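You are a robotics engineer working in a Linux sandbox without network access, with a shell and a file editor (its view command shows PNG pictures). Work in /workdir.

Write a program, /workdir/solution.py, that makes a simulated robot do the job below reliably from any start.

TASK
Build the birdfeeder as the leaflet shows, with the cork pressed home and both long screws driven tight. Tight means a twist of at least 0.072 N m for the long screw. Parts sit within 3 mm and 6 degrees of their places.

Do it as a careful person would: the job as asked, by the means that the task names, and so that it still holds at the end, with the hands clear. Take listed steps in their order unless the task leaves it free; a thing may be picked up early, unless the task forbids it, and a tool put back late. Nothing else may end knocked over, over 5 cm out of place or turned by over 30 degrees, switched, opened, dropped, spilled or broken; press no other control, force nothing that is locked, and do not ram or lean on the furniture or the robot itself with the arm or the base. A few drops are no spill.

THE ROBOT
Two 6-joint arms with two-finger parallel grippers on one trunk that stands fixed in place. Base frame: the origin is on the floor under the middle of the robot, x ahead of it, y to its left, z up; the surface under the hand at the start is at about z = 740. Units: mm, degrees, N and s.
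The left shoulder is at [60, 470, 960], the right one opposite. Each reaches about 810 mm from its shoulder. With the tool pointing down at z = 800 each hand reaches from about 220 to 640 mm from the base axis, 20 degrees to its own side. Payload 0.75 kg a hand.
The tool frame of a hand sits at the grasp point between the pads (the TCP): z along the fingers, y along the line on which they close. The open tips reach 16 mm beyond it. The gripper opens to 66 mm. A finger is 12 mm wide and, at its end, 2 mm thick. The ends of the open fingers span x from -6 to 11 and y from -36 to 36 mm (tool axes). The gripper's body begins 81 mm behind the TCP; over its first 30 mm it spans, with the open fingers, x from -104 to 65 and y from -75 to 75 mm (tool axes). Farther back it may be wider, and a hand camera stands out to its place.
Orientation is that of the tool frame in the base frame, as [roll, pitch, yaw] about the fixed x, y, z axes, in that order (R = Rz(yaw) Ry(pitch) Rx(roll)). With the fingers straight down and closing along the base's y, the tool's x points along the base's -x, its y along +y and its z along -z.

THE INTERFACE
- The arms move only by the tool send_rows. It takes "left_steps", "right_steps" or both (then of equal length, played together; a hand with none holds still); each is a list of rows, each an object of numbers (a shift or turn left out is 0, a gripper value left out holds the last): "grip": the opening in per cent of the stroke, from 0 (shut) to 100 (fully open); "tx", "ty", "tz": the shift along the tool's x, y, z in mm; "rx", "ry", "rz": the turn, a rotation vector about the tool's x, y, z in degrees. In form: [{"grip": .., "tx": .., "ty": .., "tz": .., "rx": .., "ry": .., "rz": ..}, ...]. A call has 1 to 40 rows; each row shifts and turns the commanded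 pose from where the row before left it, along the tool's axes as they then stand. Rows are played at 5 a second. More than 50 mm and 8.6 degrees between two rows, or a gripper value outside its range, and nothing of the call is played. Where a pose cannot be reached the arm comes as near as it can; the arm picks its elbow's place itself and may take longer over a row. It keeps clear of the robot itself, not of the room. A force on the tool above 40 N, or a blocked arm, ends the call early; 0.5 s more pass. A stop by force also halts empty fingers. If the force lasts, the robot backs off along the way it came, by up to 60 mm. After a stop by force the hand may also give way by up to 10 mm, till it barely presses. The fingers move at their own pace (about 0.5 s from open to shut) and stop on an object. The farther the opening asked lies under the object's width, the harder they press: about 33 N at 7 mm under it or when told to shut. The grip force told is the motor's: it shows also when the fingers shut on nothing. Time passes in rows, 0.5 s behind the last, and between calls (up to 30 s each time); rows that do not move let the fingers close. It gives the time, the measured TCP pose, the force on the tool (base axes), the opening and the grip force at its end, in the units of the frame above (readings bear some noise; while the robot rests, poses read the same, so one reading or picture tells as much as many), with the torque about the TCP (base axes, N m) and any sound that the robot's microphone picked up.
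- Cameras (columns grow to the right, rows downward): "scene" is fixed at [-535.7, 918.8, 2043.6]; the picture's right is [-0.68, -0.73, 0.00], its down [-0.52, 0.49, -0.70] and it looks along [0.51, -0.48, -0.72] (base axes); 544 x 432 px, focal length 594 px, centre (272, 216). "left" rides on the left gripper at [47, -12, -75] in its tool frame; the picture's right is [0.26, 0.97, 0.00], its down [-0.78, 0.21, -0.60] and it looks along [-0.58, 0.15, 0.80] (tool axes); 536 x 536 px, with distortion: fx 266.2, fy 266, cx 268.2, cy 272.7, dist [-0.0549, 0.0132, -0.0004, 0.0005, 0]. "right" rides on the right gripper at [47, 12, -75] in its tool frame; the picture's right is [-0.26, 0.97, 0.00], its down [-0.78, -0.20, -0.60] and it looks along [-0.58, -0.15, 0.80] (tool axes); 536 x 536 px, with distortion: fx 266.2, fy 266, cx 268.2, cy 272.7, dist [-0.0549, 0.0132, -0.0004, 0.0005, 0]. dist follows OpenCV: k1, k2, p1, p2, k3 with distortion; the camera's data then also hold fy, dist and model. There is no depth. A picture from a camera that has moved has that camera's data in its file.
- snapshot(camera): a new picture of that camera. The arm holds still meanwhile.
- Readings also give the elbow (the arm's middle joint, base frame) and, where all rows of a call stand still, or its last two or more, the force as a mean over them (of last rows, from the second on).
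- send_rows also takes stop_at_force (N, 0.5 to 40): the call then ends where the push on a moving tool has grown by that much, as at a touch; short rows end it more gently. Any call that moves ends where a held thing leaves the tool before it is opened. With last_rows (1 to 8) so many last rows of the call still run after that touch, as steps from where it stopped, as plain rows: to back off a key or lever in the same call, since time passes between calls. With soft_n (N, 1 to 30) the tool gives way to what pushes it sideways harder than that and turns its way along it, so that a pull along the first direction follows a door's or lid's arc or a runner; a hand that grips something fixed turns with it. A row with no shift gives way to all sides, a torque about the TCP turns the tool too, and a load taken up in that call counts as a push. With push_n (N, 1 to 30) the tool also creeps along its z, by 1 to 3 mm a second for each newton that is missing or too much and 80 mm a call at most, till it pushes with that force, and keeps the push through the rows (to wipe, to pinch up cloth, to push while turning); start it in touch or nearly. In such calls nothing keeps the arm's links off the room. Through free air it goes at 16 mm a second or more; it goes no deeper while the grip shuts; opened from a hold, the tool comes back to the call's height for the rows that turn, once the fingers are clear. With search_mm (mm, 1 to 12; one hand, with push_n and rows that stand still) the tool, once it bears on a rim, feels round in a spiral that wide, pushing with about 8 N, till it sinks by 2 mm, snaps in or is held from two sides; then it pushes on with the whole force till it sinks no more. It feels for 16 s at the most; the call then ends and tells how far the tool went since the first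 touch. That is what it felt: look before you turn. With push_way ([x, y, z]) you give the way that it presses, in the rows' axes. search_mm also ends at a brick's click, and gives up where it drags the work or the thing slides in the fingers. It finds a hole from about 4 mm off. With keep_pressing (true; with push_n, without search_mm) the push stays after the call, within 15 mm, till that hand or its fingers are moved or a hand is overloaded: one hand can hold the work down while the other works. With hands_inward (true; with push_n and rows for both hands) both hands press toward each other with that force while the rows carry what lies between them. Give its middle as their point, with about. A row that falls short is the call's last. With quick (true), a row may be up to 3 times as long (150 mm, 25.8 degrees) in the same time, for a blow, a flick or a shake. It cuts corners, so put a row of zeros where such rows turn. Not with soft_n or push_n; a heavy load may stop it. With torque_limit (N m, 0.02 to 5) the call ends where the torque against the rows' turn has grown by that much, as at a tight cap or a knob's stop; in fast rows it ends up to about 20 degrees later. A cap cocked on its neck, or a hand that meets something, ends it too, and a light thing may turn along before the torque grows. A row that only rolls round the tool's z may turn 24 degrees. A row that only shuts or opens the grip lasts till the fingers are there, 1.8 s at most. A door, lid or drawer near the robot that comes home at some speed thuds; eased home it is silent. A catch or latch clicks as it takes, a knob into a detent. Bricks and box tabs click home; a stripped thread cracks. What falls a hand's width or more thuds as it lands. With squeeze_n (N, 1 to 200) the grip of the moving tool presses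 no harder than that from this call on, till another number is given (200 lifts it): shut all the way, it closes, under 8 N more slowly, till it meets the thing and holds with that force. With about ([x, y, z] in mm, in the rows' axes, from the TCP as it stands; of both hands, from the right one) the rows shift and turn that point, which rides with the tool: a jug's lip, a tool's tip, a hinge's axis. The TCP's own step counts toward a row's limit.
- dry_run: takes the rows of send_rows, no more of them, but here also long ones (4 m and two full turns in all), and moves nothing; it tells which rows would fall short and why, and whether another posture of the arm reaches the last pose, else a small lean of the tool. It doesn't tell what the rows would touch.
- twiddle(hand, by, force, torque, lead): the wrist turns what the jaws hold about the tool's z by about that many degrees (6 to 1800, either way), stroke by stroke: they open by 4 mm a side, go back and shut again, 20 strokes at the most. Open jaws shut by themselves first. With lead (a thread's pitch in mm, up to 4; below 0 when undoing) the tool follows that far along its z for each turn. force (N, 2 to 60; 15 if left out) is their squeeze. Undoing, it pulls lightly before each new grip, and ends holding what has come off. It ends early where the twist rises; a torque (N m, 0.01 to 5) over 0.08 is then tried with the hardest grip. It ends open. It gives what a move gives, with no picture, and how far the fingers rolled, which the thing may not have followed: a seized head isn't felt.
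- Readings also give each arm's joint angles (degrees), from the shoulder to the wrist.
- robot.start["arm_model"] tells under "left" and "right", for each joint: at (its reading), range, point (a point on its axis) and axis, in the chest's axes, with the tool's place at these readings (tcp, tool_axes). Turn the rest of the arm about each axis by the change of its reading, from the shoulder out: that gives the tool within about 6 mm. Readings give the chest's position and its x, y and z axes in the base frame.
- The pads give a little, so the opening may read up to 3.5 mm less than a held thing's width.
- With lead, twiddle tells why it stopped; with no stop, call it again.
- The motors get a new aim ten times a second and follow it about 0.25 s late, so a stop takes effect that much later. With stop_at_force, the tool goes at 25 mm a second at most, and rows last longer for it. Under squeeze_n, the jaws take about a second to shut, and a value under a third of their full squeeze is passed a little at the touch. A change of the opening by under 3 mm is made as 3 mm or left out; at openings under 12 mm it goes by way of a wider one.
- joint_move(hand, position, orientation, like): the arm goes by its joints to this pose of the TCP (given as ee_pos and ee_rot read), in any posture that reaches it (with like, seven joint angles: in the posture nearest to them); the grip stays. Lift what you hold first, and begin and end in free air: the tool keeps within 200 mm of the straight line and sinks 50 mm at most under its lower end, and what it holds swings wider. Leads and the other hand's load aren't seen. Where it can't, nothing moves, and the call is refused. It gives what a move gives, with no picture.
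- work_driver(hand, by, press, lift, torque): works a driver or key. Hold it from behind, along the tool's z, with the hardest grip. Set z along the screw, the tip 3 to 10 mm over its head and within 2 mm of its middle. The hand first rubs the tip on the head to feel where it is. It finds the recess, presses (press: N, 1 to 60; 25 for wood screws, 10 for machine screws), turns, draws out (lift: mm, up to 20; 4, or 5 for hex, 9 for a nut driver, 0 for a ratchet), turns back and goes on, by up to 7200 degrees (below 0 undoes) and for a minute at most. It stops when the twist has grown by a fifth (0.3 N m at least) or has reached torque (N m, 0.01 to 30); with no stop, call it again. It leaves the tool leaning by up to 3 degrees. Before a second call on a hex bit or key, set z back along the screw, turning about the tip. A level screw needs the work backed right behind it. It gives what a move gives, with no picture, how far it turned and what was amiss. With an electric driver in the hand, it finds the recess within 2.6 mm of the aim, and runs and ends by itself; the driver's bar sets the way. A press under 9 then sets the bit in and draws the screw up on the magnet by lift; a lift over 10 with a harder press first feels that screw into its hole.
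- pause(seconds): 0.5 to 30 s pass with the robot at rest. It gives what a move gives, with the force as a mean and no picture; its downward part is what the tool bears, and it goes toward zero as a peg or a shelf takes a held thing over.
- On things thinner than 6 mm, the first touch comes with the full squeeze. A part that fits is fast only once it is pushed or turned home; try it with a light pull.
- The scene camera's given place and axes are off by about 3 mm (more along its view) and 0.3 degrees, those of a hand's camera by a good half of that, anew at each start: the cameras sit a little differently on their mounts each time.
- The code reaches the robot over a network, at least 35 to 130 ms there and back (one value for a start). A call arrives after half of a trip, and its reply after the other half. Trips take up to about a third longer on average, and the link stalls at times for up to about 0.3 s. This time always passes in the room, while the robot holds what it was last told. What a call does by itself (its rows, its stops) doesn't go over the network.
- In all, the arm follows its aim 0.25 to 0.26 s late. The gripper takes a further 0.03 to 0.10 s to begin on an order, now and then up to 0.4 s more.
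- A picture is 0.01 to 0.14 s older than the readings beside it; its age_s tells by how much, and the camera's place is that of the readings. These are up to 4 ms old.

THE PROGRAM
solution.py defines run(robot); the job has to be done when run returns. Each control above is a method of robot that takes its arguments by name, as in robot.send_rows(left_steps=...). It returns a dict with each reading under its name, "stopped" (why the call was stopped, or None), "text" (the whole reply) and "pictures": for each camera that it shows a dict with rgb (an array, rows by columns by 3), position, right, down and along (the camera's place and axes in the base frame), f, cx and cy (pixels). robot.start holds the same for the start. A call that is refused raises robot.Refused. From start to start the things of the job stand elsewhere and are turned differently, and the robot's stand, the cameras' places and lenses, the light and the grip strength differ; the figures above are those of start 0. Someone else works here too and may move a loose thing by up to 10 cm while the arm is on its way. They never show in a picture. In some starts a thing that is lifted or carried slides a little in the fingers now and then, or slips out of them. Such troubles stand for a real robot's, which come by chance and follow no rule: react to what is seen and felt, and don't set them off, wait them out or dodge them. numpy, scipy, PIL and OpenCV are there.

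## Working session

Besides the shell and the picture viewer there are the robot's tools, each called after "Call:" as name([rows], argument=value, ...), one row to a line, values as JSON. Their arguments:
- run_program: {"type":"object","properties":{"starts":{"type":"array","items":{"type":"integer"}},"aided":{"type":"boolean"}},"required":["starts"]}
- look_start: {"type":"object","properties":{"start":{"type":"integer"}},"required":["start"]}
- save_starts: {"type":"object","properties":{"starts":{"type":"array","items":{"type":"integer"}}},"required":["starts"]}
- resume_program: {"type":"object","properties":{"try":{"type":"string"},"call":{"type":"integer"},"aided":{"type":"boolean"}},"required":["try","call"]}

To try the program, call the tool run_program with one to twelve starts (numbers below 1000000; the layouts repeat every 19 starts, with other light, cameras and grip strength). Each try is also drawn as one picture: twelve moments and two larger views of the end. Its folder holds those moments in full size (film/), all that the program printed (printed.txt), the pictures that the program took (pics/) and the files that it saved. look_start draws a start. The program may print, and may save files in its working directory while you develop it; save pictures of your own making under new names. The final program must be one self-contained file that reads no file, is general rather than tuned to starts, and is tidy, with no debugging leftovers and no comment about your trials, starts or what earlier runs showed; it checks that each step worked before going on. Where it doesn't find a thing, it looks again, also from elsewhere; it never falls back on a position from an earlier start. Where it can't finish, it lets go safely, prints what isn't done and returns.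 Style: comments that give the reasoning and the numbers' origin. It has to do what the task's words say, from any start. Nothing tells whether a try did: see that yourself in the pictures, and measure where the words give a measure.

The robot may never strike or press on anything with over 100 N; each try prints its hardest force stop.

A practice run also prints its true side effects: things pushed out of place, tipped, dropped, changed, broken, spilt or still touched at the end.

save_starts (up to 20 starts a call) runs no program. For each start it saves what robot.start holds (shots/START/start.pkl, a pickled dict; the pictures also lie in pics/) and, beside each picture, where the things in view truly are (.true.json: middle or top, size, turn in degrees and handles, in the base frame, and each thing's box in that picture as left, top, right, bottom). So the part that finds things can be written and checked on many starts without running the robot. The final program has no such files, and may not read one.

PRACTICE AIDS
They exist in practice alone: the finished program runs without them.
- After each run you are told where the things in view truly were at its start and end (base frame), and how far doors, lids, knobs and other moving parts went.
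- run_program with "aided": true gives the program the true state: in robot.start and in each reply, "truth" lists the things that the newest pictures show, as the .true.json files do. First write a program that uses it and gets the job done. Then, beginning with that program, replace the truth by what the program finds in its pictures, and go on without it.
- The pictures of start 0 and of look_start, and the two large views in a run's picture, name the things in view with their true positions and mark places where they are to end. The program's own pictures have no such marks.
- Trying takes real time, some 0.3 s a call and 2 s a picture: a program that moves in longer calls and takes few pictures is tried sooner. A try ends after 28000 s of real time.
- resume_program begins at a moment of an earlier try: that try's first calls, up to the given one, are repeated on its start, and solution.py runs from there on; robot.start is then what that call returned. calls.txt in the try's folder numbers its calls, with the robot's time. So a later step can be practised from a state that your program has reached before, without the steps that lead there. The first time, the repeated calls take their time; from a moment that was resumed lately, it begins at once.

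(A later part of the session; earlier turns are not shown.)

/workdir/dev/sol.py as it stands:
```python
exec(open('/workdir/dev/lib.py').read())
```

```bash
cd /workdir && cat src/j_survey.py src/c_parts.py
```

```text
# ----------------------------------------------------------------------------
# The survey: views from above, which calibrate the arms on the base and cover the table.
# ----------------------------------------------------------------------------
LOW, HIGH = (170, -500), (750, 590)   # the corners of the table's part that is within reach
CELLS = np.array([(x, y, TABLE + 15.0) for x in range(LOW[0] + 10, HIGH[0], 25) for y in range(LOW[1], HIGH[1], 25)])
# Large and plain things first: each hides its own edges from the search for the next.
STOCK = ((LEAFLET, 1), (ROOF, 1), (DRIVER, 1), (DRIVER_BLOCK, 1), (SCREW_BLOCK, 1), (PERCH_RACK, 1), (GABLE, 2), (WEDGE, 1),
         (PANE_RACK, 1), (PERCH, 2), (CORK, 1), (HANGER, 1))


def lying(kind, mm, degrees):
    """The deviations of a thing that rests on the table; a round one has no yaw to be unsure of."""
    return spread((mm, mm, 0.2), (0.1, 0.1, degrees if kind.symmetry > 15 else 0.1))


class Survey:
    def __init__(self, bench):
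        self.bench, self.views, self.base = bench, [], None
        self.misses = []   # the places at which a thing has been missed
        self.seen = np.zeros(len(CELLS))
        self.outlooks = {hand: self.draw_outlooks(hand) for hand in bench.hands}

    def draw_outlooks(self, hand):
        """Viewpoints drawn at random high over the hand's side: joints, how well each cell shows, camera."""
        space, random, found = Space(hand, UNSEEN), np.random.default_rng(1), []
        point = Viewpoint(hand, hand.q, OPENING)
        while len(found) < 400:
            x, y, z, yaw, pitch, roll = random.uniform((200, -20, 1010, -130, -25, -20), (560, 560, 1090, 130, 35, 20))
            point.q = hand.joints_for(pose((x, y * hand.side, z), facing(yaw, pitch, roll)), margin=12)
            if point.q is not None and point.q[4] > 25 and abs(point.q[3]) < 70 and space.room(point.q, OPENING) >= BERTH:
                found.append((point.q, self.quality(point), point.pose()))
        return found

    @staticmethod
    def quality(point):
        """For each cell: 1 where a millimetre of it covers 0.6 pixels or more."""
        T = point.pose()
        sight = CELLS - T[:3, 3]
        density = point.lens.focal[0] ** 2 * -sight[:, 2] / np.linalg.norm(sight, axis=1) ** 3
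        return np.minimum(density / 0.6 ** 2, 1) * point.shows(apply(inv(T), CELLS))

    def view_from(self, hand, merit):
        """Takes a picture from the outlook of most merit for the way there. None is used twice."""
        outlooks = self.outlooks[hand]
        outlooks.sort(key=lambda outlook: merit(*outlook) / (1 + np.abs(outlook[0] - hand.q).max() / 250))
        q = outlooks.pop()[0]
        self.bench.make_way(hand, [q])
        self.bench.travel(hand, q, OPENING)
        self.views.append(self.bench.snap(hand))
        self.seen += self.quality(self.views[-1])
        return self.views[-1]

    def calibrate(self, hand):
        """Four views of the base from unlike postures. Till then the camera may be 6 degrees off, so the
        base is searched for in each picture anew. A sharp camera gives it a support of 0.7."""
        point, postures, supports = Viewpoint(hand, hand.q, OPENING), [], []
        middle = np.linalg.norm(CELLS[:, :2] - (460, 20), axis=1) < 200

        def merit(q, cells, camera):
            if self.base is None:
                return np.minimum(cells, np.maximum(1.2 - self.seen, 0.1))[middle].sum()
            points = apply(inv(camera) @ self.base.T, BASE.shape.wire[::20])
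            unlike = min([80] + [np.linalg.norm((q - p) * (1, 1, 1, 1.5, 1.5, 0.5)) for p in postures])
            return point.shows(points).mean() ** 3 / np.linalg.norm(points.mean(0)) * unlike

        for _ in range(9):
            support = self.sight_base(self.view_from(hand, merit))
            if support:
                postures.append(hand.q)
                supports.append(support)
            if len(postures) == 4:
                hand.clarity = min(np.median(supports) / 0.7, 1.0)
                return
        raise Trouble(f'the {hand.name} camera did not find the base')

    def sight_base(self, view):
        """The support for the base in the view, or 0. Wrong fits stay under 0.4; a blurred right one has 0.45."""
        centre, span = (np.array([460, 20]), 200) if self.base is None else (self.base.T[:2, 3], 110)
        for T, _ in Chart([view], centre - span, centre + span, blur=4).places(BASE, 2):
            guess, doubt = inv(view.pose()) @ T, np.diag(spread(20, 5) ** 2)
            match = view.match(BASE.shape, guess, doubt, search=12)
            if match and match.support > 0.42 and match.length > 500:
                if self.base is None:
                    self.base = self.bench.add(BASE, T, lying(BASE, 30, 10))
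                elif np.linalg.norm((T - self.base.T)[:2, 3]) > 45:
                    self.base.put(None, T, lying(BASE, 30, 10))
                turned = abs(wrap(yaw_of(T) - yaw_of(self.base.T))) > 90
                return match.support * (self.bench.absorb([view], self.base, match.T @ flat(0, 0, 0, 180 * turned)) > 0)
        return 0

    def cover(self, hand, wanted, worth):
        """More views while one brings that many cells nearer to what is wanted of each."""
        def gain(q, cells, camera):
            return np.minimum(cells, np.maximum(wanted - self.seen, 0)).sum()

        while max(gain(*outlook) for outlook in self.outlooks[hand]) > worth:
            view = self.view_from(hand, gain)
            if self.base.parent is None and not self.base.lost:
                self.bench.absorb([view], self.base)

    def examine(self, kind, T, thing=None):
        """The support that the four best views give to a thing near that pose, and the pose that they fit."""
        sights = []
        for view in self.views:
            expected, screens = inv(view.pose()) @ T, self.bench.screens(view, thing)[:-1]
            rows = view.visible(kind.shape, expected, screens, stride=4)
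            if len(rows) > 3:
                sights.append((Edges(view.lens, rows, expected, 4 * kind.shape.step).share.sum(), view, expected, screens))
        shown, due, twist = 1e-6, 100.0, np.zeros(6)
        for _, view, expected, screens in sorted(sights, key=lambda sight: -sight[0])[:4]:
            match = view.match(kind.shape, expected, np.diag(spread((4, 4, 1.5), (0.4, 0.4, 3)) ** 2), screens)
            if match:
                shown, due = shown + match.length, due + match.length / max(match.support, 1e-3)
                twist += match.length * to_twist(inv(expected) @ match.T)
        return shown / due, T @ from_twist(twist / shown * (1, 1, 0, 0, 0, 1))

    def rested(self, kind, T):
        """Views from above hardly tell a perch's height, but its place does: along a slot of the rack it lies in that."""
        for rack in self.bench.of(PERCH_RACK) if kind is PERCH else []:
            x, y = apply(inv(rack.pose()), T[:3, 3])[:2]
            if abs(x) < 70 and abs(abs(y) - SLOT) < 12 and abs(wrap(yaw_of(T) - yaw_of(rack.pose()), 180)) < 8:
                return rack.pose() @ flat(x, math.copysign(SLOT, y), 0) @ kind.rests[1]
        return flat(*T[:2, 3], TABLE, yaw_of(T)) @ kind.rests[0]

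    def fits_in(self, kind, T):
        """No two things share a place, but for a driver's shaft and the hole in its block."""
        drivers = self.bench.of(DRIVER) if kind is DRIVER_BLOCK else []
        if drivers and np.abs(np.abs(apply(inv(T), drivers[0].pose()[:3, 3])[:2]) - (41.5, 0)).max() > 12:
            return False
        return all(gap(kind.shape, T, thing.shape, thing.pose(), 0) > -3.5
                   for thing in self.bench.things if not thing.missing() and thing not in drivers)

    def find(self, kind, count, low=LOW, high=HIGH, lead=1.0):
        """Up to that many poses of things of the kind that are not known yet, each with `lead` times the
        merit of the best rival."""
        known = [(thing.shape, thing.pose()) for thing in self.bench.things if not thing.missing()]
        if kind is LEAFLET:
            places = Chart(self.views, (600, -100), (900, 450), known, reach=220).places(kind, 12, (-125, -55))
        else:
            places = Chart(self.views, low, high, known).places(kind, 12)
        turns = (0, 180) if kind is GABLE else (0,)
        # Any pale board's edge scores up to 0.18 as a perch.
        faint, rated = 0.21 if kind is PERCH else 0.04, []
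        for T, score in places:
            # A clear favourite needs no rivals; the leaflet's long edge leaves it free to slide.
            sure = sum(support > 1.5 * kind.least for _, support, _ in rated) >= count
            if score < faint or sure and score < (0.8 if kind is LEAFLET else 0.9) * places[count - 1][1]:
                break
            support, T = max((self.examine(kind, self.rested(kind, T) @ flat(0, 0, 0, yaw)) for yaw in turns), key=lambda fit: fit[0])
            T = self.rested(kind, T)
            if support > kind.least * (0.75 if score > 0.4 else 1) and self.fits_in(kind, T):
                rated.append((score * support ** 2, support, T))
                note('find', kind.name, score, support, T[:3, 3], yaw_of(T))  # DEV
        found = []
        for merit, _, T in sorted(rated, key=lambda rating: -rating[0]):
            if all(gap(kind.shape, T, kind.shape, other, 0) >= 0 and np.linalg.norm((T - other)[:3, 3]) > 10 for _, other in found):
                found.append((merit, T))
        rival = found[count][0] if len(found) > count else 0
        return [T for merit, T in found[:count] if merit >= lead * rival]

    def fill(self, holder):
        """Racks and blocks tell where their contents stand; the close look before a grasp confirms it."""
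        add = self.bench.add
        if holder.kind is PANE_RACK:
            for s in SIGNS:
                add(PANE, pose((0, s * 30, 7.8)), spread((2, 0.5, 0.3), (1, 0.1, 0.3)), holder)
        elif holder.kind is SCREW_BLOCK:
            for s in SIGNS:
                add(SCREW, pose((s * 25, 0, 6)), spread(0.4, (0.25, 0.25, 0.1)), holder)
        elif holder.kind is DRIVER_BLOCK:
            driver, = self.bench.of(DRIVER)
            x = math.copysign(41.5, apply(inv(holder.T), driver.T[:3, 3])[0])
            driver.put(holder, pose((x, 0, 6)), spread(1, (0.7, 0.7, 3)))
            add(HAND_DRIVER, pose((-x, 0, 0)), spread(1, 1), holder)

    def list_stock(self, lead=1.0):
        """Adds what the views show of the things still missing; returns the names of the rest."""
        bench = self.bench
        for kind, count in STOCK:
            if len(bench.of(kind)) < count and (kind is not DRIVER_BLOCK or bench.of(DRIVER)):
                for T in self.find(kind, count - len(bench.of(kind)), lead=lead):
                    self.fill(bench.add(kind, T, lying(kind, 3, 2)))
        return [kind.name for kind, count in STOCK if len(bench.of(kind)) < count]

    def take_stock(self):
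        """Finds everything; while something is missing or in doubt the table is covered more densely."""
        bench = self.bench
        bench.park(bench.right)
        for wanted, lead in ((1.8, 1.8), (3.0, 1.4), (4.2, 1.0)):
            for hand in bench.hands:
                if wanted < 2:
                    self.calibrate(hand)
                self.cover(hand, wanted * (CELLS[:, 1] > (0 if hand is bench.left else -np.inf)), 25)
                bench.park(hand)
            missing = self.list_stock(lead)
            if not missing:
                bench.unseen, self.views = [], []
                return
        raise Trouble('not found: ' + ', '.join(missing))

    def find_again(self, thing):
        """Looks for a thing that did not show where it was thought to be: there and around first, then everywhere.
        Missed three times at one place on the table, it is taken for a false find."""
        last, bench = thing.pose()[:2, 3], self.bench
        self.misses.append(last)
        false = thing.parent is None and thing is not self.base and sum(np.linalg.norm(last - at) < 15 for at in self.misses) == 3
        self.views, self.seen = [], np.zeros(len(CELLS))
        for reach, wanted in ((170, 1.8), (300, 2.5), (1200, 3.0)):
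            near = np.abs(CELLS[:, :2] - last).max(1) < reach
            for hand in sorted(bench.hands, key=lambda hand: -hand.side * last[1]):
                if hand.held is None:
                    self.cover(hand, wanted * near, 0.08 * min(near.sum(), 300))
            thing.lost = False
            support, T = self.examine(thing.kind, thing.pose(), thing)
            note('still', thing.kind.name, support)  # DEV
            if support > 1.2 * thing.kind.least and not false:
                thing.T = thing.T @ inv(thing.pose()) @ T
                bench.belief.loosen(thing.block, lying(thing.kind, 2, 2))
                return
            thing.lost = True
            for T in self.find(thing.kind, 1 + false, np.maximum(last - reach, LOW), np.minimum(last + reach, HIGH)):
                if not false or np.linalg.norm(T[:2, 3] - last) > 25:
                    thing.put(None, T, lying(thing.kind, 3, 2))
                    thing.lost = False
                    return
        raise Trouble(f'the {thing.kind.name} is lost')


# ----------------------------------------------------------------------------
# The kit. Sizes are in mm, measured in close pictures of the parts. A thing's frame lies in the
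# middle of its underside as it stands, with x along the feeder's ridge (a perch's: on its axis).
# ----------------------------------------------------------------------------
TABLE = 740.0
SIGNS = (-1, 1)
FLOOR = 16.0                     # the tray's floor
GABLE_X = 75.0                   # gables and screws stand this far from the middle
GABLE_HEIGHT = 100.0
RIDGE = FLOOR + GABLE_HEIGHT + 18.2   # the top of the roof's ridge board
SLOT = 28.2                      # the perch rack's slots lie this far from its middle
FOOT = 2.2                       # the hanger's foot
SCREW_LENGTH, SCREW_HEAD = 132.0, 4.0
THREAD = FLOOR + SCREW_LENGTH - SCREW_HEAD - RIDGE - FOOT   # a screw stands on the floor and is driven this far


def on_table(x, y, z):
    """Edges on the table are lost in their own shadow."""
    return z < 0.5


def base_shape():
    prisms = [box(-110, 110, -75, 75, 0, FLOOR)]
    for s in SIGNS:
        prisms += [box(-110, 110, s * 67, s * 75, FLOOR, 28), box(s * 102, s * 110, -67, 67, FLOOR, 28),
                   box(s * 59.5, s * 65.5, -56.5, 56.5, FLOOR, 25), box(s * 84.5, s * 90.5, -56.5, 56.5, FLOOR, 25),
                   box(-59.5, 59.5, s * 20.8, s * 25.2, FLOOR, 21)]
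        for t in SIGNS:
            prisms += [box(s * 65.5, s * 84.5, t * 50.5, t * 56.5, FLOOR, 25), box(s * 86, s * 110, t * 75, t * 107.3, 0, 10),
                       box(s * 86, s * 110, t * 80.7, t * 87.5, 10, 20), box(s * 86, s * 110, t * 100.5, t * 107.3, 10, 20),
                       box(s * 103, s * 110, t * 87.5, t * 100.5, 10, 20)]
    return Shape(prisms, [((s * GABLE_X, 0, FLOOR), EZ, 2.7, True) for s in SIGNS], skip=on_table)


def gable_shape():
    """The grooves, 4.4 wide and 6 deep, are in the +x face."""
    def outline(*ys):
        return [(ys[-1], 0), (ys[0], 0)] + [(y, min(100, 100 - 0.462 * (abs(y) - 22))) for y in ys]

    prisms = [Prism(outline(-50, -22, 22, 50), 0, -9, 3), Prism(outline(-34, -22, 22, 34), 0, 3, 9)]
    for s in SIGNS:
        prisms += [Prism(outline(s * 38.4, s * 50), 0, 3, 9), box(3, 9, s * 34, s * 38.4, 0, 22.5)]
    return Shape(prisms, [((0, 0, 100), EZ, 3.35, True)], step=2.5)


def roof_shape():
    prisms = [box(-110, 110, -22, 22, 24.2, 42)]
    prisms += [Prism([(s * 22, 24.2), (s * 73.9, 0), (s * 74, 6.7), (s * 22, 31.1)], 0, -110, 110) for s in SIGNS]
    return Shape(prisms, [((x, 0, 42), EZ, r, True) for x, r in ((-GABLE_X, 3.7), (0, 13.5), (GABLE_X, 3.7))])


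def hanger_shape():
    prisms, rings = [box(-60.4, 60.4, -11.9, 11.9, 35.6, 37.6), drum(12.5, 1, -2.4, 2.4, (49.7, 0))], []
    for s in SIGNS:
        prisms += [box(s * 60.4, s * 62.4, -11.9, 11.9, 0, 37.6), box(s * 62.4, s * 88, -11.9, 11.9, 0, FOOT)]
        rings += [((s * GABLE_X, 0, FOOT), EZ, 3.5, True), ((0, s * 2.4, 49.7), s * EY, 12.5, False),
                  ((0, s * 2.4, 49.7), s * EY, 7.9, True)]
    return Shape(prisms, rings, step=2)


def driver_shape():
    """From the bit's tip up: shaft, nose with the way bar, rounded body with a black pad on each x face."""
    c, r = 14.8, 6.2
    prisms = [Prism([(20.7, c), (c, 20.7), (-c, 20.7), (-20.7, c), (-20.7, -c), (-c, -20.7), (c, -20.7), (20.7, -c)],
                    2, 113, 219.5, False),
              drum(14, 2, 90, 113), drum(3, 2, 0, 90), box(-4.5, 4.5, -24, 24, 91, 102, False)]
    rods, lines = [((0, 0, 96), (0, 0, 112), 14.1, 14.1), ((0, 0, 20), (0, 0, 84), 3.1, 3.1)], []
    for s, t in itertools.product(SIGNS, SIGNS):
        z = 166.2 + t * (53.8 - r)
        rods += [((s * c, t * c, 112.4 + r), (s * c, t * c, 220 - r), r, r, (s, t, 0)),
                 ((s * c, -c, z), (s * c, c, z), r, r, (s, 0, t)), ((-c, s * c, z), (c, s * c, z), r, r, (0, s, t))]
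        lines += [((s * 21, t * 13.6, 126.2), (s * 21, t * 13.6, 190.5), s * EX, s * EX),
                  ((s * 21, -13.6, 158.3 + t * 32.2), (s * 21, 13.6, 158.3 + t * 32.2), s * EX, s * EX)]
    return Shape(prisms, (), rods, lines, step=2.5)


def pane_rack_shape():
    rails = [box(-84.8, 84.8, s * 30 + t * 2.4, s * 30 + t * 10, 7.6, 27.8) for s in SIGNS for t in SIGNS]
    return Shape([box(-84.8, 84.8, -49.7, 49.7, 0, 7.6)] + rails, skip=on_table)


def perch_rack_shape():
    prisms = [box(-62.3, 62.3, -5.8, 5.8, 0, 4.8)]
    for s in SIGNS:
        prisms += [box(s * 62.3, s * 78, -45, 45, 0, 9.7)]
        prisms += [box(s * 62.3, s * 78, c + t * 7.2, c + t * 11.6, 9.7, 15.7) for c in (-SLOT, SLOT) for t in SIGNS]
    return Shape(prisms, skip=on_table)


class Kind:
    """colour: its class in View.colours. least: the support below which a fit is taken for chance, some 0.7
    of what a right one has. mass: kg, from its volume. symmetry: the turn about z that leaves it the same.
    lift: how far it must rise to come clear of a rack. entry: how deep it goes into its seat.
    rests: the poses in which it is found on the table."""

    def __init__(self, name, shape, colour, least, mass=0.0, symmetry=180, lift=25, entry=0, rests=(np.eye(4),)):
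        self.name, self.shape, self.colour, self.least, self.mass = name, shape, colour, least, mass
        self.symmetry, self.lift, self.entry, self.rests = symmetry, lift, entry, rests


BASE = Kind('base', base_shape(), 'wood', 0.45, 0.35)
WEDGE = Kind('wedge', Shape([Prism([(-20, 0), (20, 0), (20, 12.7), (0, 31.8), (-20, 12.7)], 0, -59, 59)], step=2),
             'wood', 0.2, 0.05, entry=9)
PERCH = Kind('perch', Shape([drum(6, 0, -102, 102)], [((s * 102, 0, 0), s * EX, 6, False) for s in SIGNS],
                            [((-102, 0, 0), (102, 0, 0), 6, 6)], step=2),
             'pale', 0.28, 0.015, entry=10, rests=(pose((0, 0, 6)), pose((0, 0, 15.7))))
GABLE = Kind('gable', gable_shape(), 'wood', 0.3, 0.09, symmetry=360, entry=9)
PANE = Kind('pane', Shape([box(-71.4, 71.4, -1.5, 1.5, 0, 68)], step=2.5,
                          skip=lambda x, y, z: (np.abs(x) > 68) & (np.abs(z - 34) > 31)),
            'grey', 0.22, 0.035, lift=32, entry=72)
ROOF = Kind('roof', roof_shape(), 'green', 0.4, 0.2, entry=6)
CORK = Kind('cork', Shape([drum(17, 2, 12, 23.3), drum(11.3, 2, 0, 12)],
                          [((0, 0, 23.2), EZ, 16.9, False), ((0, 0, 12.3), -EZ, 16.9, False)],
                          [((0, 0, 13), (0, 0, 22), 17, 17)], step=1.5), 'pale', 0.28, 0.005, symmetry=15, entry=12)
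HANGER = Kind('hanger', hanger_shape(), 'grey', 0.25, 0.1)
SCREW = Kind('screw', Shape([drum(2, 2, 0, 128), drum(4.5, 2, 128, 132)],
                            [((0, 0, 131.8), EZ, 4.4, False), ((0, 0, 128), -EZ, 4.4, False), ((0, 0, 0.5), -EZ, 2.1, False)],
                            [((0, 0, 2), (0, 0, 127), 2.35, 2.35), ((0, 0, 128), (0, 0, 132), 4.5, 4.5)], step=2),
             'grey', 0.18, 0.013, symmetry=15, lift=68, entry=RIDGE + FOOT - FLOOR)
DRIVER = Kind('driver', driver_shape(), 'red', 0.18, 0.3, lift=78, rests=(pose((0, 0, 6)),))
PANE_RACK = Kind('pane rack', pane_rack_shape(), 'pale', 0.33)
PERCH_RACK = Kind('perch rack', perch_rack_shape(), 'pale', 0.3)
SCREW_BLOCK = Kind('screw block', Shape([box(-46, 46, -20.3, 20.3, 0, 62)], skip=on_table), 'pale', 0.3)
DRIVER_BLOCK = Kind('driver block', Shape([box(-96, 96, -32, 32, 0, 70)],
                                          [((s * 41.5, 0, 70), EZ, 4, True) for s in SIGNS], skip=on_table), 'pale', 0.3)
HAND_DRIVER = Kind('hand driver', Shape([drum(18, 2, 90, 197), drum(3, 2, 70, 90)]), 'pale', 1.0)
LEAFLET = Kind('leaflet', Shape([Prism([(-96, 0), (96, 0), (57, 265)], 0, -210, 210, False)], step=6,
                                lines=[((s * 211, -93, 5), (s * 211, 55, 261), (0, -0.87, 0.5), s * EX) for s in SIGNS]
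                                + [((-211, -93.5, 4.5), (211, -93.5, 4.5), (0, -0.87, 0.5), (0, -0.87, 0.5))]),
               'grey', 0.3, symmetry=360)

# Where the leaflet puts each part, in the base's frame.
SEATS = {
    WEDGE: [flat(0, 0, FLOOR)],
    PERCH: [flat(0, s * 94, 16) for s in SIGNS],
    GABLE: [flat(-GABLE_X, 0, FLOOR), flat(GABLE_X, 0, FLOOR, 180)],
    PANE: [flat(0, 36.2, FLOOR + 22.5), flat(0, -36.2, FLOOR + 22.5, 180)],
    ROOF: [flat(0, 0, RIDGE - 42)],
    CORK: [flat(0, 0, RIDGE - 12)],
    HANGER: [flat(0, 0, RIDGE)],
    SCREW: [flat(s * GABLE_X, 0, FLOOR) for s in SIGNS],
}
```

```bash
cd /workdir && cat src/d_arm.py && cat dev/harness.py
```

```text
# ----------------------------------------------------------------------------
# Belief: one Kalman filter over the arms' hidden errors and the poses of all things.
# ----------------------------------------------------------------------------
class Belief:
    """Each member owns a block of the state and has locate(): its pose in the room, and how a change
    of the state twists that pose (in the room's axes)."""
    SIZE = 204  # two arms of 30 numbers, and up to 24 things of 6

    def __init__(self):
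        self.P = np.zeros((self.SIZE, self.SIZE))
        self.members, self.used = [], 0

    def enter(self, member, deviations):
        member.block = slice(self.used, self.used + len(deviations))
        self.used += len(deviations)
        self.members.append(member)
        self.reset(member.block, deviations)

    def reset(self, block, deviations):
        self.P[block, :] = self.P[:, block] = 0
        self.loosen(block, deviations)

    def loosen(self, block, deviations):
        self.P[block, block] += np.diag(np.square(deviations)) if np.ndim(deviations) == 1 else deviations

    def state(self):
        return self.P.copy(), [member.estimate() for member in self.members]

    def restore(self, state):
        self.P = state[0].copy()
        for member, estimate in zip(self.members, state[1]):
            member.estimate(estimate)

    def relative(self, a, b):
        """b's pose in a's frame (the room's if a is None), and how the state twists it in b's own axes."""
        T, J = b.locate()
        Ta, Ja = a.locate() if a else (np.eye(4), 0)
        return inv(Ta) @ T, adjoint(inv(T)) @ (J - Ja)

    def doubt(self, a, b):
        G = self.relative(a, b)[1]
        return G @ self.P @ G.T

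    def learn(self, a, b, T, weight, pull=0.0):
        """Takes in that b's pose in a's frame is T, twisted by what solves weight @ twist = pull."""
        total = np.zeros(self.SIZE)
        for _ in range(3):
            now, G = self.relative(a, b)
            PG = self.P @ G.T
            gain = PG @ np.linalg.inv(np.eye(6) + weight @ G @ PG)
            step = gain @ (pull + weight @ (to_twist(inv(now) @ T) + G @ total)) - total
            total += step
            for member in self.members:
                member.nudge(step[member.block])
            if np.abs((G @ step)[3:]).max() < 0.3 * DEG:
                break
        self.P -= gain @ weight @ PG.T
        self.P = (self.P + self.P.T) / 2


class Thing:
    """Its pose is kept in its parent's frame: the room (None), a hand, or the thing that it sits in."""

    def __init__(self, belief, kind, T, deviations, parent=None):
        self.belief, self.kind, self.shape, self.T, self.parent = belief, kind, kind.shape, T, parent
        self.seat = None     # its place in the base's frame, once it sits there
        self.home = None     # the rack or block that it was taken from, and its pose in that
        self.lost = False
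        belief.enter(self, deviations)

    def nudge(self, step):
        if step.any():
            self.T = self.T @ from_twist(step)

    def estimate(self, T=None):
        self.T = self.T if T is None else T
        return self.T

    def carriers(self):
        """Itself, and all that it rests in."""
        return [self] + (self.parent.carriers() if isinstance(self.parent, Thing) else [self.parent])

    def missing(self):
        return any(isinstance(carrier, Thing) and carrier.lost for carrier in self.carriers())

    def pose(self):
        return self.parent.pose() @ self.T if self.parent else self.T

    def locate(self):
        T, J = self.parent.locate() if self.parent else (np.eye(4), np.zeros((6, Belief.SIZE)))
        T = T @ self.T
        J[:, self.block] += adjoint(T)
        return T, J

    def pass_to(self, parent, deviations):
        """Changes the parent and keeps the pose, which the change disturbs by about the deviations."""
        self.T, G = self.belief.relative(parent, self)
        P = self.belief.P
        P[self.block, :] = G @ P
        P[:, self.block] = P @ G.T
        self.parent = parent
        self.belief.loosen(self.block, deviations)

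    def put(self, parent, T, deviations):
        self.parent, self.T = parent, T
        self.belief.reset(self.block, deviations)


# ----------------------------------------------------------------------------
# The arms. Link lengths and joint ranges are those of robot.start["arm_model"].
# ----------------------------------------------------------------------------
UPPER_ARM, FOREARM, WRIST = np.array([60.0, 0, 300]), 300.0, 199.8
LOWEST, HIGHEST = np.array([-175, -104, 2, -175, 8, -175]), np.array([175, 70, 178, 175, 126, 175])
REACH = 604.0  # of the wrist from the shoulder, with the arm all but stretched
TIP = np.array([3.5, 0, 16])  # the middle of the fingers' ends
OPENING = 66.0

# The gripper in the tool frame, from the task's figures and from its outline in the hand cameras.
# A finger's y counts outward from its pad.
FINGER = ([(x, y, 16) for x in (-1.2, 8.7) for y in (0, 1.5)] + [(-23, 5.5, -53), (-23, 27, -53), (20, 5, -37), (20, 22, -37)],
          [(x, y, z) for x, z in ((19, -42), (26, -45), (28, -52), (20, -75), (-30, -75), (-30, -64), (-23, -53))
           for y in (6.5, 26.5)])
GRIPPER_BODY = [box(-38, 28, -76, 76, -108, -75, False), box(-40, 30, -25, 25, -170, -108, False),
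                box(-120, -40, -26, 26, -146, -89, False)]

# The stand's table-like top as the robot keeps clear of it, some 5 mm larger than it is, and each arm's turret on it.
STAND = Shape([box(-100, 175, -700, 700, 770, 837, False)] + [drum(95, 2, 837, 1000, (60, s * 470)) for s in SIGNS])


def rotation_y(a):
    c, s = math.cos(a), math.sin(a)
    return np.array([[c, 0, s], [0, 1, 0], [-s, 0, c]])


def rotation_z(a):
    c, s = math.cos(a), math.sin(a)
    return np.array([[c, -s, 0], [s, c, 0], [0, 0, 1]])


class Arm:
    """q holds the six joint angles as they are read. The true arm differs by `error`: an offset and a
    scale error at each joint, a twist of the arm on its stand, one of the camera on the hand, and a
    small twist of the hand that changes with the posture and stands for everything else."""
    WANDER = spread(0.3, 0.04)
    DEVIATIONS = np.r_[0.7, 0.7, 0.7, 2.5, 2.5, 2.5, [0.12] * 6, spread(4, 0.2), spread(1.5, 0.2), WANDER]

    def __init__(self, belief, name, start):
        self.belief, self.name, self.side = belief, name, 1 if name == 'left' else -1
        self.shoulder = np.array([60.0, 470.0 * self.side, 960.0])
        self.error = np.zeros(30)
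        belief.enter(self, self.DEVIATIONS)
        self.held, self.shapes = None, {}
        self.q = self.solve(self.reading(start))
        self.width = start[name + '_grip_width']
        self.mount = inv(self.reading(start)) @ given_pose(start['pictures'][name])
        self.lens = Lens(start['pictures'][name])
        self.clarity = 1.0   # how clearly its camera shows edges, against a sharp one

    def reading(self, reply):
        axes = Rotation.from_euler('xyz', reply[self.name + '_ee_rot'], degrees=True).as_matrix()
        return pose(reply[self.name + '_ee_pos'], axes)

    def links(self, q):
        """The ideal arm: its tool pose, and a point and the axis of each joint."""
        a = np.asarray(q) * DEG
        turret = rotation_z(-self.side * a[0])
        fore = turret @ rotation_y(a[1] + a[2])
        rolled = fore @ rotation_z(-self.side * a[3])
        hand = rolled @ rotation_y(a[4]) @ rotation_z(-self.side * a[5])
        elbow = self.shoulder + turret @ rotation_y(a[1]) @ UPPER_ARM
        wrist = elbow + FOREARM * fore[:, 2]
        points = np.array([self.shoulder, self.shoulder, elbow, wrist, wrist, wrist])
        axes = np.array([-self.side * EZ, turret[:, 1], turret[:, 1], -self.side * fore[:, 2], rolled[:, 1],
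                         -self.side * hand[:, 2]])
        return pose(wrist + WRIST * hand[:, 2], hand), points, axes

    def solve(self, T, reach=None):
        """The ideal arm's joint angles, elbow up; None where the wrist is beyond the reach, if one is given."""
        x, y, z = T[:3, 3] - WRIST * T[:3, 2] - self.shoulder
        span, upper = math.sqrt(x * x + y * y + z * z), math.hypot(60, 300)
        if reach and not 120 < span < reach:
            return None
        azimuth, slope = math.atan2(y, x), math.atan2(math.hypot(x, y), z)
        lower = slope - math.acos(min(1, (upper ** 2 + span ** 2 - FOREARM ** 2) / (2 * upper * span))) - math.atan2(60, 300)
        fore = slope + math.acos(min(1, (FOREARM ** 2 + span ** 2 - upper ** 2) / (2 * FOREARM * span)))
        R = (rotation_z(azimuth) @ rotation_y(fore)).T @ T[:3, :3]
        return np.array([-self.side * azimuth, lower, fore - lower, -self.side * math.atan2(R[1, 2], R[0, 2]),
                         math.acos(np.clip(R[2, 2], -1, 1)), -self.side * math.atan2(R[2, 1], -R[2, 0])]) / DEG

    def footing(self):
        return pose(self.shoulder) @ from_twist(self.error[12:18]) @ pose(-self.shoulder)

    def bent(self, q):
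        return q + self.error[:6] + self.error[6:12] * q / 100

    def pose(self, q=None):
        """Where the tool truly is."""
        return self.footing() @ self.links(self.bent(self.q if q is None else q))[0] @ from_twist(self.error[24:])

    def joints_for(self, T, margin=3.0):
        """The readings at which the tool truly is at T, or None. The margin is in degrees from the joints' ends;
        each also keeps the wrist 3 mm from the stretch, where the elbow swings far for every millimetre."""
        q = self.solve(inv(self.footing()) @ T @ inv(from_twist(self.error[24:])), REACH - 3 * min(margin, 4))
        if q is None:
            return None
        q = (q - self.error[:6]) / (1 + self.error[6:12] / 100)
        return q if (q > LOWEST + margin).all() and (q < HIGHEST - margin).all() and abs(q[3]) < 120 else None

    def locate(self, q=None):
        q = self.q if q is None else q
        _, points, axes = self.links(self.bent(q))
        T, footing = self.pose(q), self.footing()
        joints = adjoint(footing) @ np.c_[np.cross(points, axes), axes].T * DEG
        J = np.zeros((6, Belief.SIZE))
        J[:, self.block] = np.c_[joints, joints * q / 100, adjoint(footing @ pose(self.shoulder)), np.zeros((6, 6)), adjoint(T)]
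        return T, J

    def camera_on_hand(self):
        return self.mount @ from_twist(self.error[18:24])

    def nudge(self, step):
        self.error += step

    def estimate(self, error=None):
        self.error = self.error if error is None else error.copy()
        return self.error.copy()

    def moved_to(self, q):
        """What was learnt of the posture's own error fades over some 40 degrees of joint travel."""
        keep = math.exp(-np.linalg.norm(q - self.q) / 40)
        block = slice(self.block.stop - 6, self.block.stop)
        self.error[24:] *= keep
        self.belief.P[block, :] *= keep
        self.belief.P[:, block] *= keep
        self.belief.loosen(block, self.WANDER * math.sqrt(1 - keep ** 2))
        self.q = q

    def fingers(self, width):
        return [np.array(points) * (1, s, 1) + (0, s * width / 2, 0) for s in SIGNS for points in FINGER]

    def gripper(self, width=None):
        width = int(round(self.width if width is None else width))
        if width not in self.shapes:
            camera = box(28, 65, -12 * self.side - 14, -12 * self.side + 14, -98, -67, False)
            self.shapes[width] = Shape([Hull(points) for points in self.fingers(width)] + GRIPPER_BODY + [camera])
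        return self.shapes[width]

    def load(self):
        return [(self.held.shape, self.held.T)] if self.held else []

    def bones(self, q):
        """Points along the upper arm, forearm and wrist; the links are some 40 mm thick around them."""
        T, points, _ = self.links(self.bent(q))
        return np.vstack([np.linspace(points[1], points[2], 6)[2:], np.linspace(points[2], points[3], 11)[1:],
                          apply(T, (0, 0, -165))])
"dev only: runs the job with logging and checkpoints; tmp/resume.txt names a checkpoint to go on from"
import sys, os, pickle, time, traceback, json
sys.path.insert(0,'/workdir/dev')
import sol, wrap as W
import numpy as np
def consts():
    C={}
    for n,v in vars(sol).items():
        if isinstance(v,sol.Kind): C[n]=v; C[n+'.shape']=v.shape
    return C
class Pk(pickle.Pickler):
    def __init__(s,f,robot): super().__init__(f); s.ids={id(v):n for n,v in consts().items()}; s.ids[id(robot)]='robot'
    def persistent_id(s,o): return s.ids.get(id(o))
class Un(pickle.Unpickler):
    def __init__(s,f,robot): super().__init__(f); s.C=dict(consts(),robot=robot)
    def persistent_load(s,n): return s.C[n]
def save(job,what):
    r=job.bench.robot; sol.note('=====',what); views=job.survey.views; job.survey.views=[]
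    shapes=[h.shapes for h in job.bench.hands]
    for h in job.bench.hands: h.shapes={}
    with open(f'ck{r.n}.pk','wb') as f: Pk(f,r).dump(job)
    for h,s in zip(job.bench.hands,shapes): h.shapes=s
    job.survey.views=views
    stop=cfg().get('stop'); ctypes.CDLL('libc.so.6').malloc_trim(0)
    if open('notes.txt').read().count('TROUBLE')>=cfg().get('troubles',99): raise Stop
    if stop and stop in what: raise Stop
class Stop(BaseException): pass
def cfg():
    try: return json.load(open('/workdir/tmp/cfg.json'))
    except Exception: return {}
def restore(path,robot):
    with open(path,'rb') as f: job=Un(f,robot).load()
    for h in job.bench.hands: h.__dict__.setdefault('played',0); h.__dict__.setdefault('clarity',1.0); h.__dict__.setdefault('shyness',4.5)
    job.survey.__dict__.setdefault('misses',[])
    return job
import fcntl, ctypes
_find=sol.Survey.find
def find(s,*a,**k):
    with open('/workdir/tmp/lock%d'%(os.getpid()%2),'w') as f:
        try: return _find(s,*a,**k)
        finally: ctypes.CDLL('libc.so.6').malloc_trim(0)
sol.Survey.find=find
def run(robot,main=None):
    robot=W.Log(robot); sol.CLOCK[0]=robot; sol.NOTEF[0]=open('notes.txt','w'); sol.CHECK[0]=save; sol.FITF[0]=open('fits.pk','wb'); t0=time.time(); c0=time.process_time()
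    ck=cfg().get('resume')
    if ck and robot.start['t']>0:
        def when(c):
            n=c.split('ck')[-1][:-3]
            return next(float(l.split()[1]) for l in open('/workdir/runs/'+c.split('/')[0]+'/notes.txt') if l.split()[0]==n)
        ck=min(ck,key=lambda c:abs(when(c)-robot.start['t'])) if isinstance(ck,list) else ck; print('resumed',ck)
        job=restore('/workdir/runs/'+ck,robot); robot.n=int(ck.split('ck')[-1][:-3])
        if 'stage' in cfg(): job.stage=cfg()['stage']
        exec(cfg().get('patch',''),vars(sol),{'job':job})
    else: job=sol.Job(robot)
    try: (main or (lambda j: j.run() if hasattr(j,'run') else j.build()))(job)
    except Stop: print('stopped by cfg')
    except Exception: print(traceback.format_exc()[-900:])
    print('calls',robot.n,'sim %.0f real %.0f cpu %.0f'%(robot.last['t'],time.time()-t0,time.process_time()-c0),'MB',__import__('resource').getrusage(0).ru_maxrss//1024)
```

```bash
cd /workdir && for s in 109 110 112 107; do echo "#### $s"; grep -n "=====\|TROUBLE" runs/041_start$s/notes.txt | tail -32; tail -5 runs/041_start$s/printed.txt; done
```

```text
#### 109
21: 36   99 ===== the base
48: 62  174 ===== the base
61: 75  207 ===== the perch
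91:103  270 ===== the perch
122:137  361 ===== the gable
148:162  410 ===== the gable
171:186  487 TROUBLE the gable the left arm cannot reach
172:186  487 ===== putting the gable away
the gable: the left arm cannot reach
Stopped: the left arm cannot reach. Not done: fitting the gable, fitting the pane, fitting the roof, fitting the cork, pressing the cork, fitting the hanger, fitting the screw, driving the screws.
calls 200 sim 543 real 635 cpu 59 MB 388
#### 110
20: 34   90 ===== the base
56: 72  195 ===== the base
70: 92  251 ===== the base
85:109  300 ===== the perch
116:137  353 ===== the perch
146:167  419 ===== the gable
172:194  473 ===== the gable
198:226  553 ===== the pane
235:254  612 ===== the pane
273:287  689 ===== the roof
306:315  756 ===== the cork
332:343  824 ===== pressing the cork
350:354  850 ===== the hanger
386:387  922 ===== the screw
425:416  983 ===== the screw
470:451 1071 ===== pushing the feeder
495:467 1131 ===== driving a screw
527:491 1190 ===== driving a screw
551:509 1242 ===== putting the driver away
559:516 1254 TROUBLE putting the driver away the right arm cannot reach
560:517 1261 ===== putting the driver away
putting the driver away: the right arm cannot reach
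Stopped: the right arm cannot reach. Not done: driving the screws.
calls 534 sim 1299 real 1453 cpu 123 MB 387
#### 112
20: 32   87 ===== the base
47: 58  154 ===== the base
63: 78  203 ===== the base
76: 92  237 ===== the perch
107:120  296 ===== the perch
138:151  368 ===== the gable
163:177  426 ===== the gable
189:208  501 ===== the pane
226:238  576 ===== the pane
263:269  651 ===== the roof
304:302  723 ===== the cork
331:331  799 ===== pressing the cork
350:347  848 ===== the hanger
385:380  919 ===== the screw
425:413  993 ===== the screw
471:448 1087 ===== pushing the feeder
496:466 1148 ===== driving a screw
528:489 1202 ===== driving a screw
558:512 1279 ===== driving a screw
582:531 1328 ===== putting the driver away
The birdfeeder is built.
calls 550 sim 1378 real 1487 cpu 108 MB 373
#### 107
33: 55  169 ===== the base
48: 67  229 ===== the base
75: 94  293 ===== the base
89:114  347 ===== the base
102:130  396 ===== the perch
133:159  459 ===== the perch
165:189  523 ===== the gable
190:213  569 ===== the gable
215:242  641 ===== the pane
251:273  716 ===== the pane
287:301  775 ===== the roof
328:333  853 ===== the cork
355:362  926 ===== pressing the cork
373:373  946 ===== the hanger
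380:378  966 ===== the hanger
381:378  966 TROUBLE the hanger it is out of reach
382:379  999 ===== the hanger
384:385 1013 TROUBLE the hanger it is out of reach
385:385 1013 ===== the hanger
387:392 1055 TROUBLE the hanger it is out of reach
388:392 1055 ===== the hanger
422:423 1141 ===== the screw
463:457 1228 ===== the screw
517:500 1328 ===== pushing the feeder
542:516 1377 ===== driving a screw
575:542 1440 ===== driving a screw
600:559 1480 ===== putting the driver away
the hanger: it is out of reach
the hanger: it is out of reach
the hanger: it is out of reach
The birdfeeder is built.
calls 579 sim 1530 real 1953 cpu 519 MB 371
```

```bash
cd /workdir && sed -n 148,200p runs/041_start109/notes.txt | cut -c1-200; echo ....; sed -n 545,580p runs/041_start110/notes.txt | cut -c1-200; echo ....; sed -n 373,395p runs/041_start107/notes.txt | cut -c1-200
```

```text
162  410 ===== the gable
162  410 plan gable left cost 3.59 grasp [ 19.6 27.2 -86.4]  goal [340.8 -93.7 756.1] 88.80 0
165  423   see l gable  427 [-0.7  3.78 -0.45 0.05 0.04 0.71]
165  423   slide gable 306 111 [0. 6.]
167  427   see l gable  550 [-0.  -0.09 0.25 -0.04 0.01 0.06]
167  427   slide gable 343 87 [0. 6.]
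167  427   settle [-0.24 0.51 0.85]
168  431   settle [-1.11 -0.61 -0.21]
169  432 grip gable 17.40 [ 0.76 -0.82 0.65 -0.1  0.21 -0.1 ]
171  435   see l gable  253 [-6.4  1.06 0.9 -0.19 5.26 -3.03]
175  460 watch right 6 [0.73 0.79 0.83]
178  468   see lr base  1554 [-0.67 -0.12 -0.28 0.01 0.03 -0. ]
178  468   see lr gable  623 [ 0.25 0.23 0.15 0.13 -0.12 -0.06]
178  468   off [-4. -1.6 38.5 -0.3 0.4 0.2] sd [0.21 0.16 0.14 0.13 0.13 0.07]
181  477   see lr base  1328 [-0.53 0.08 0.11 0.  0.02 0.02]
181  477   see lr gable  608 [ 0.14 0.12 0.07 0.07 -0.07 -0.02]
181  477   off [-4.52 -4.59 15.79 -4.36 3.14 -0.35] sd [0.17 0.13 0.11 0.1 0.11 0.06]
181  477   settle [ 1.47 -1.86 0.03]
182  480   settle [1.19 0.43 3.23]
186  487   see lr base  1329 [-0.59 -0.22 0.06 -0.  0.03 0.13]
186  487   see lr gable MOVED 138 > 510 [ 1.22 4.33 0.42 3.1 -0.87 0.11]
186  487   off [ 0.06 0.45 2.9  2.72 -0.85 0.04] sd [0.31 0.21 0.12 0.16 0.19 0.1 ]
186  487   splay 0.00
186  487 TROUBLE the gable the left arm cannot reach
186  487 ===== putting the gable away
186  487 plan gable left cost 3.69 grasp [ 19.6 27.2 -86.4]  goal [510.  0. 740.] 0.00 0.00
191  516   see l gable MOVED 258 > 321 [ 0.29 -0.07 -0.27 0.04 -0.12 0.32]
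197  527   see l gable  306 [-1.93 -5.35 -0.3  0.02 -0.03 0.66]
197  527   slide gable 213 116 [-0. -6.]
....
504 1230   go -3 [ 0.49 -0.9  1.85 -0.16 -0.18 -0.05]
505 1232 drive 0 None [-0.26, -0.03, -0.09] [5.6, 8.9, 10.1] 5.18 [ 0.09 -1.53 -3.46 0.28 -1.11 -0.06]
506 1235 drive 0 None [-0.14, -0.05, -0.09] [6.0, 7.7, 9.1] 6.85 [ 0.41 -1.63 -5.13 0.46 -1.4  0.08]
507 1238 drive 0 None [-0.13, -0.08, -0.12] [6.3, 8.6, 10.7] 8.85 [ 0.37 -1.43 -7.13 0.65 -1.51 0.12]
508 1240 heard click
508 1240 drive 0 None [-0.04, -0.21, 0.34] [5.3, 9.0, 11.3] 9.57 [ 0.26 0.83 -7.85 0.81 -2.04 1.43]
509 1242 ===== putting the driver away
511 1251 watch left 1 [1.91]
513 1251   see rl driver block  263 [ 0.12 -0.35 -0.06 -0.  -0.04 -0.02]
513 1251   see rl driver MOVED 119 > 313 [ 0.65 -2.23 -6.11 -0.94 -0.24 -0.22]
513 1251   off [-0.7 -1.9 68.2 -0.6 0.1 -0.2] sd [1.07 1.01 0.39 0.43 0.43 0.87]
515 1251   see rl driver block  269 [ 0.04 -0.05 -0.08 -0.  -0.03 -0. ]
515 1251   see rl driver  326 [ 0.24 -0.  -0.02 0.01 -0.09 -0.04]
515 1251   off [-0.4 -1.8 68.1 -0.6 0. -0.2] sd [0.79 0.73 0.33 0.32 0.33 0.68]
516 1254 TROUBLE putting the driver away the right arm cannot reach
517 1261 ===== putting the driver away
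518 1264 watch left 1 [2.18]
520 1264   see rl driver block  219 [ 0.02 0.13 -0.07 0.01 -0.01 -0. ]
520 1264   see rl driver  208 [ 0.03 -0.04 -0.  -0.02 -0.01 -0.09]
520 1264   off [-0.6 -0. 81.6 0.4 0.1 -0.3] sd [0.71 0.61 0.32 0.28 0.29 0.6 ]
521 1270   go 68.14 [-0.29 1.67 -4.01 0.6  0.11 -0.04]
522 1272   go 68.14 [-0.95 0.38 -0.99 0.31 0.22 -0.06]
524 1272   see rl driver block  240 [ 0.  0.11 -0.22 0.01 -0.03 0. ]
524 1272   see rl driver  204 [ 0.02 0.  0.  0.  -0.01 -0.03]
524 1272   off [-1.1 -1.1 67.7 0.4 0.3 -0. ] sd [0.65 0.54 0.32 0.25 0.27 0.54]
525 1276   go 57.64 [-0.53 -0.1  1.44 -0.03 0.08 -0.06]
526 1279   go 39.39 [ 0.33 -0.75 1.83 -0.09 -0.15 -0.26]
527 1282   go 19.70 [ 0.52 -1.  1.57 -0.2 -0.21 -0.01]
528 1285   go 0.00 [ 0.37 -1.07 0.09 -0.09 0.08 0.07]
....
373  946 ===== the hanger
373  946 plan hanger right cost 8.99 grasp [-18.8 18.8 88.6]  goal [342.6 -14.8 874.1] -90.56 0
376  960   see r hanger  234 [ 2.63 15.84 0.02 -0.  -0.01 0.09]
376  960   slide hanger 195 193 [-10. -0.]
378  966   see r hanger MOVED 0 > 125 [ 3.58 6.66 -0.01 0.07 -0.  0.16]
378  966   slide hanger 89 102 [22. 0.]
378  966   see r hanger  140 [-0.75 0.03 -0.03 0.05 -0.01 -0.02]
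378  966 ===== the hanger
378  966 TROUBLE the hanger it is out of reach
379  999 ===== the hanger
385 1013 still hanger 0.32
385 1013 TROUBLE the hanger it is out of reach
385 1013 ===== the hanger
392 1055 still hanger 0.40
392 1055 TROUBLE the hanger it is out of reach
392 1055 ===== the hanger
398 1096 still hanger 0.28
398 1096 find hanger 0.17309457 0.30 [ 534.1 -425.3 740. ] 90.39
398 1096 find hanger 0.16752633 0.35 [ 640.2 -256.3 740. ] 92.06
398 1096 find hanger 0.15557702 0.29 [ 532.4 -407.8 740. ] 90.38
398 1096 find hanger 0.11628482 0.27 [ 635.5 -257.8 740. ] 92.06
398 1096 plan hanger right cost 4.90 grasp [ 18.8 -18.8 88.6]  goal [344. -14.9 874.1] 89.67 0
400 1103   see r hanger  389 [ 0.63 -0.02 -0.26 0.04 -0.03 -0.19]
```

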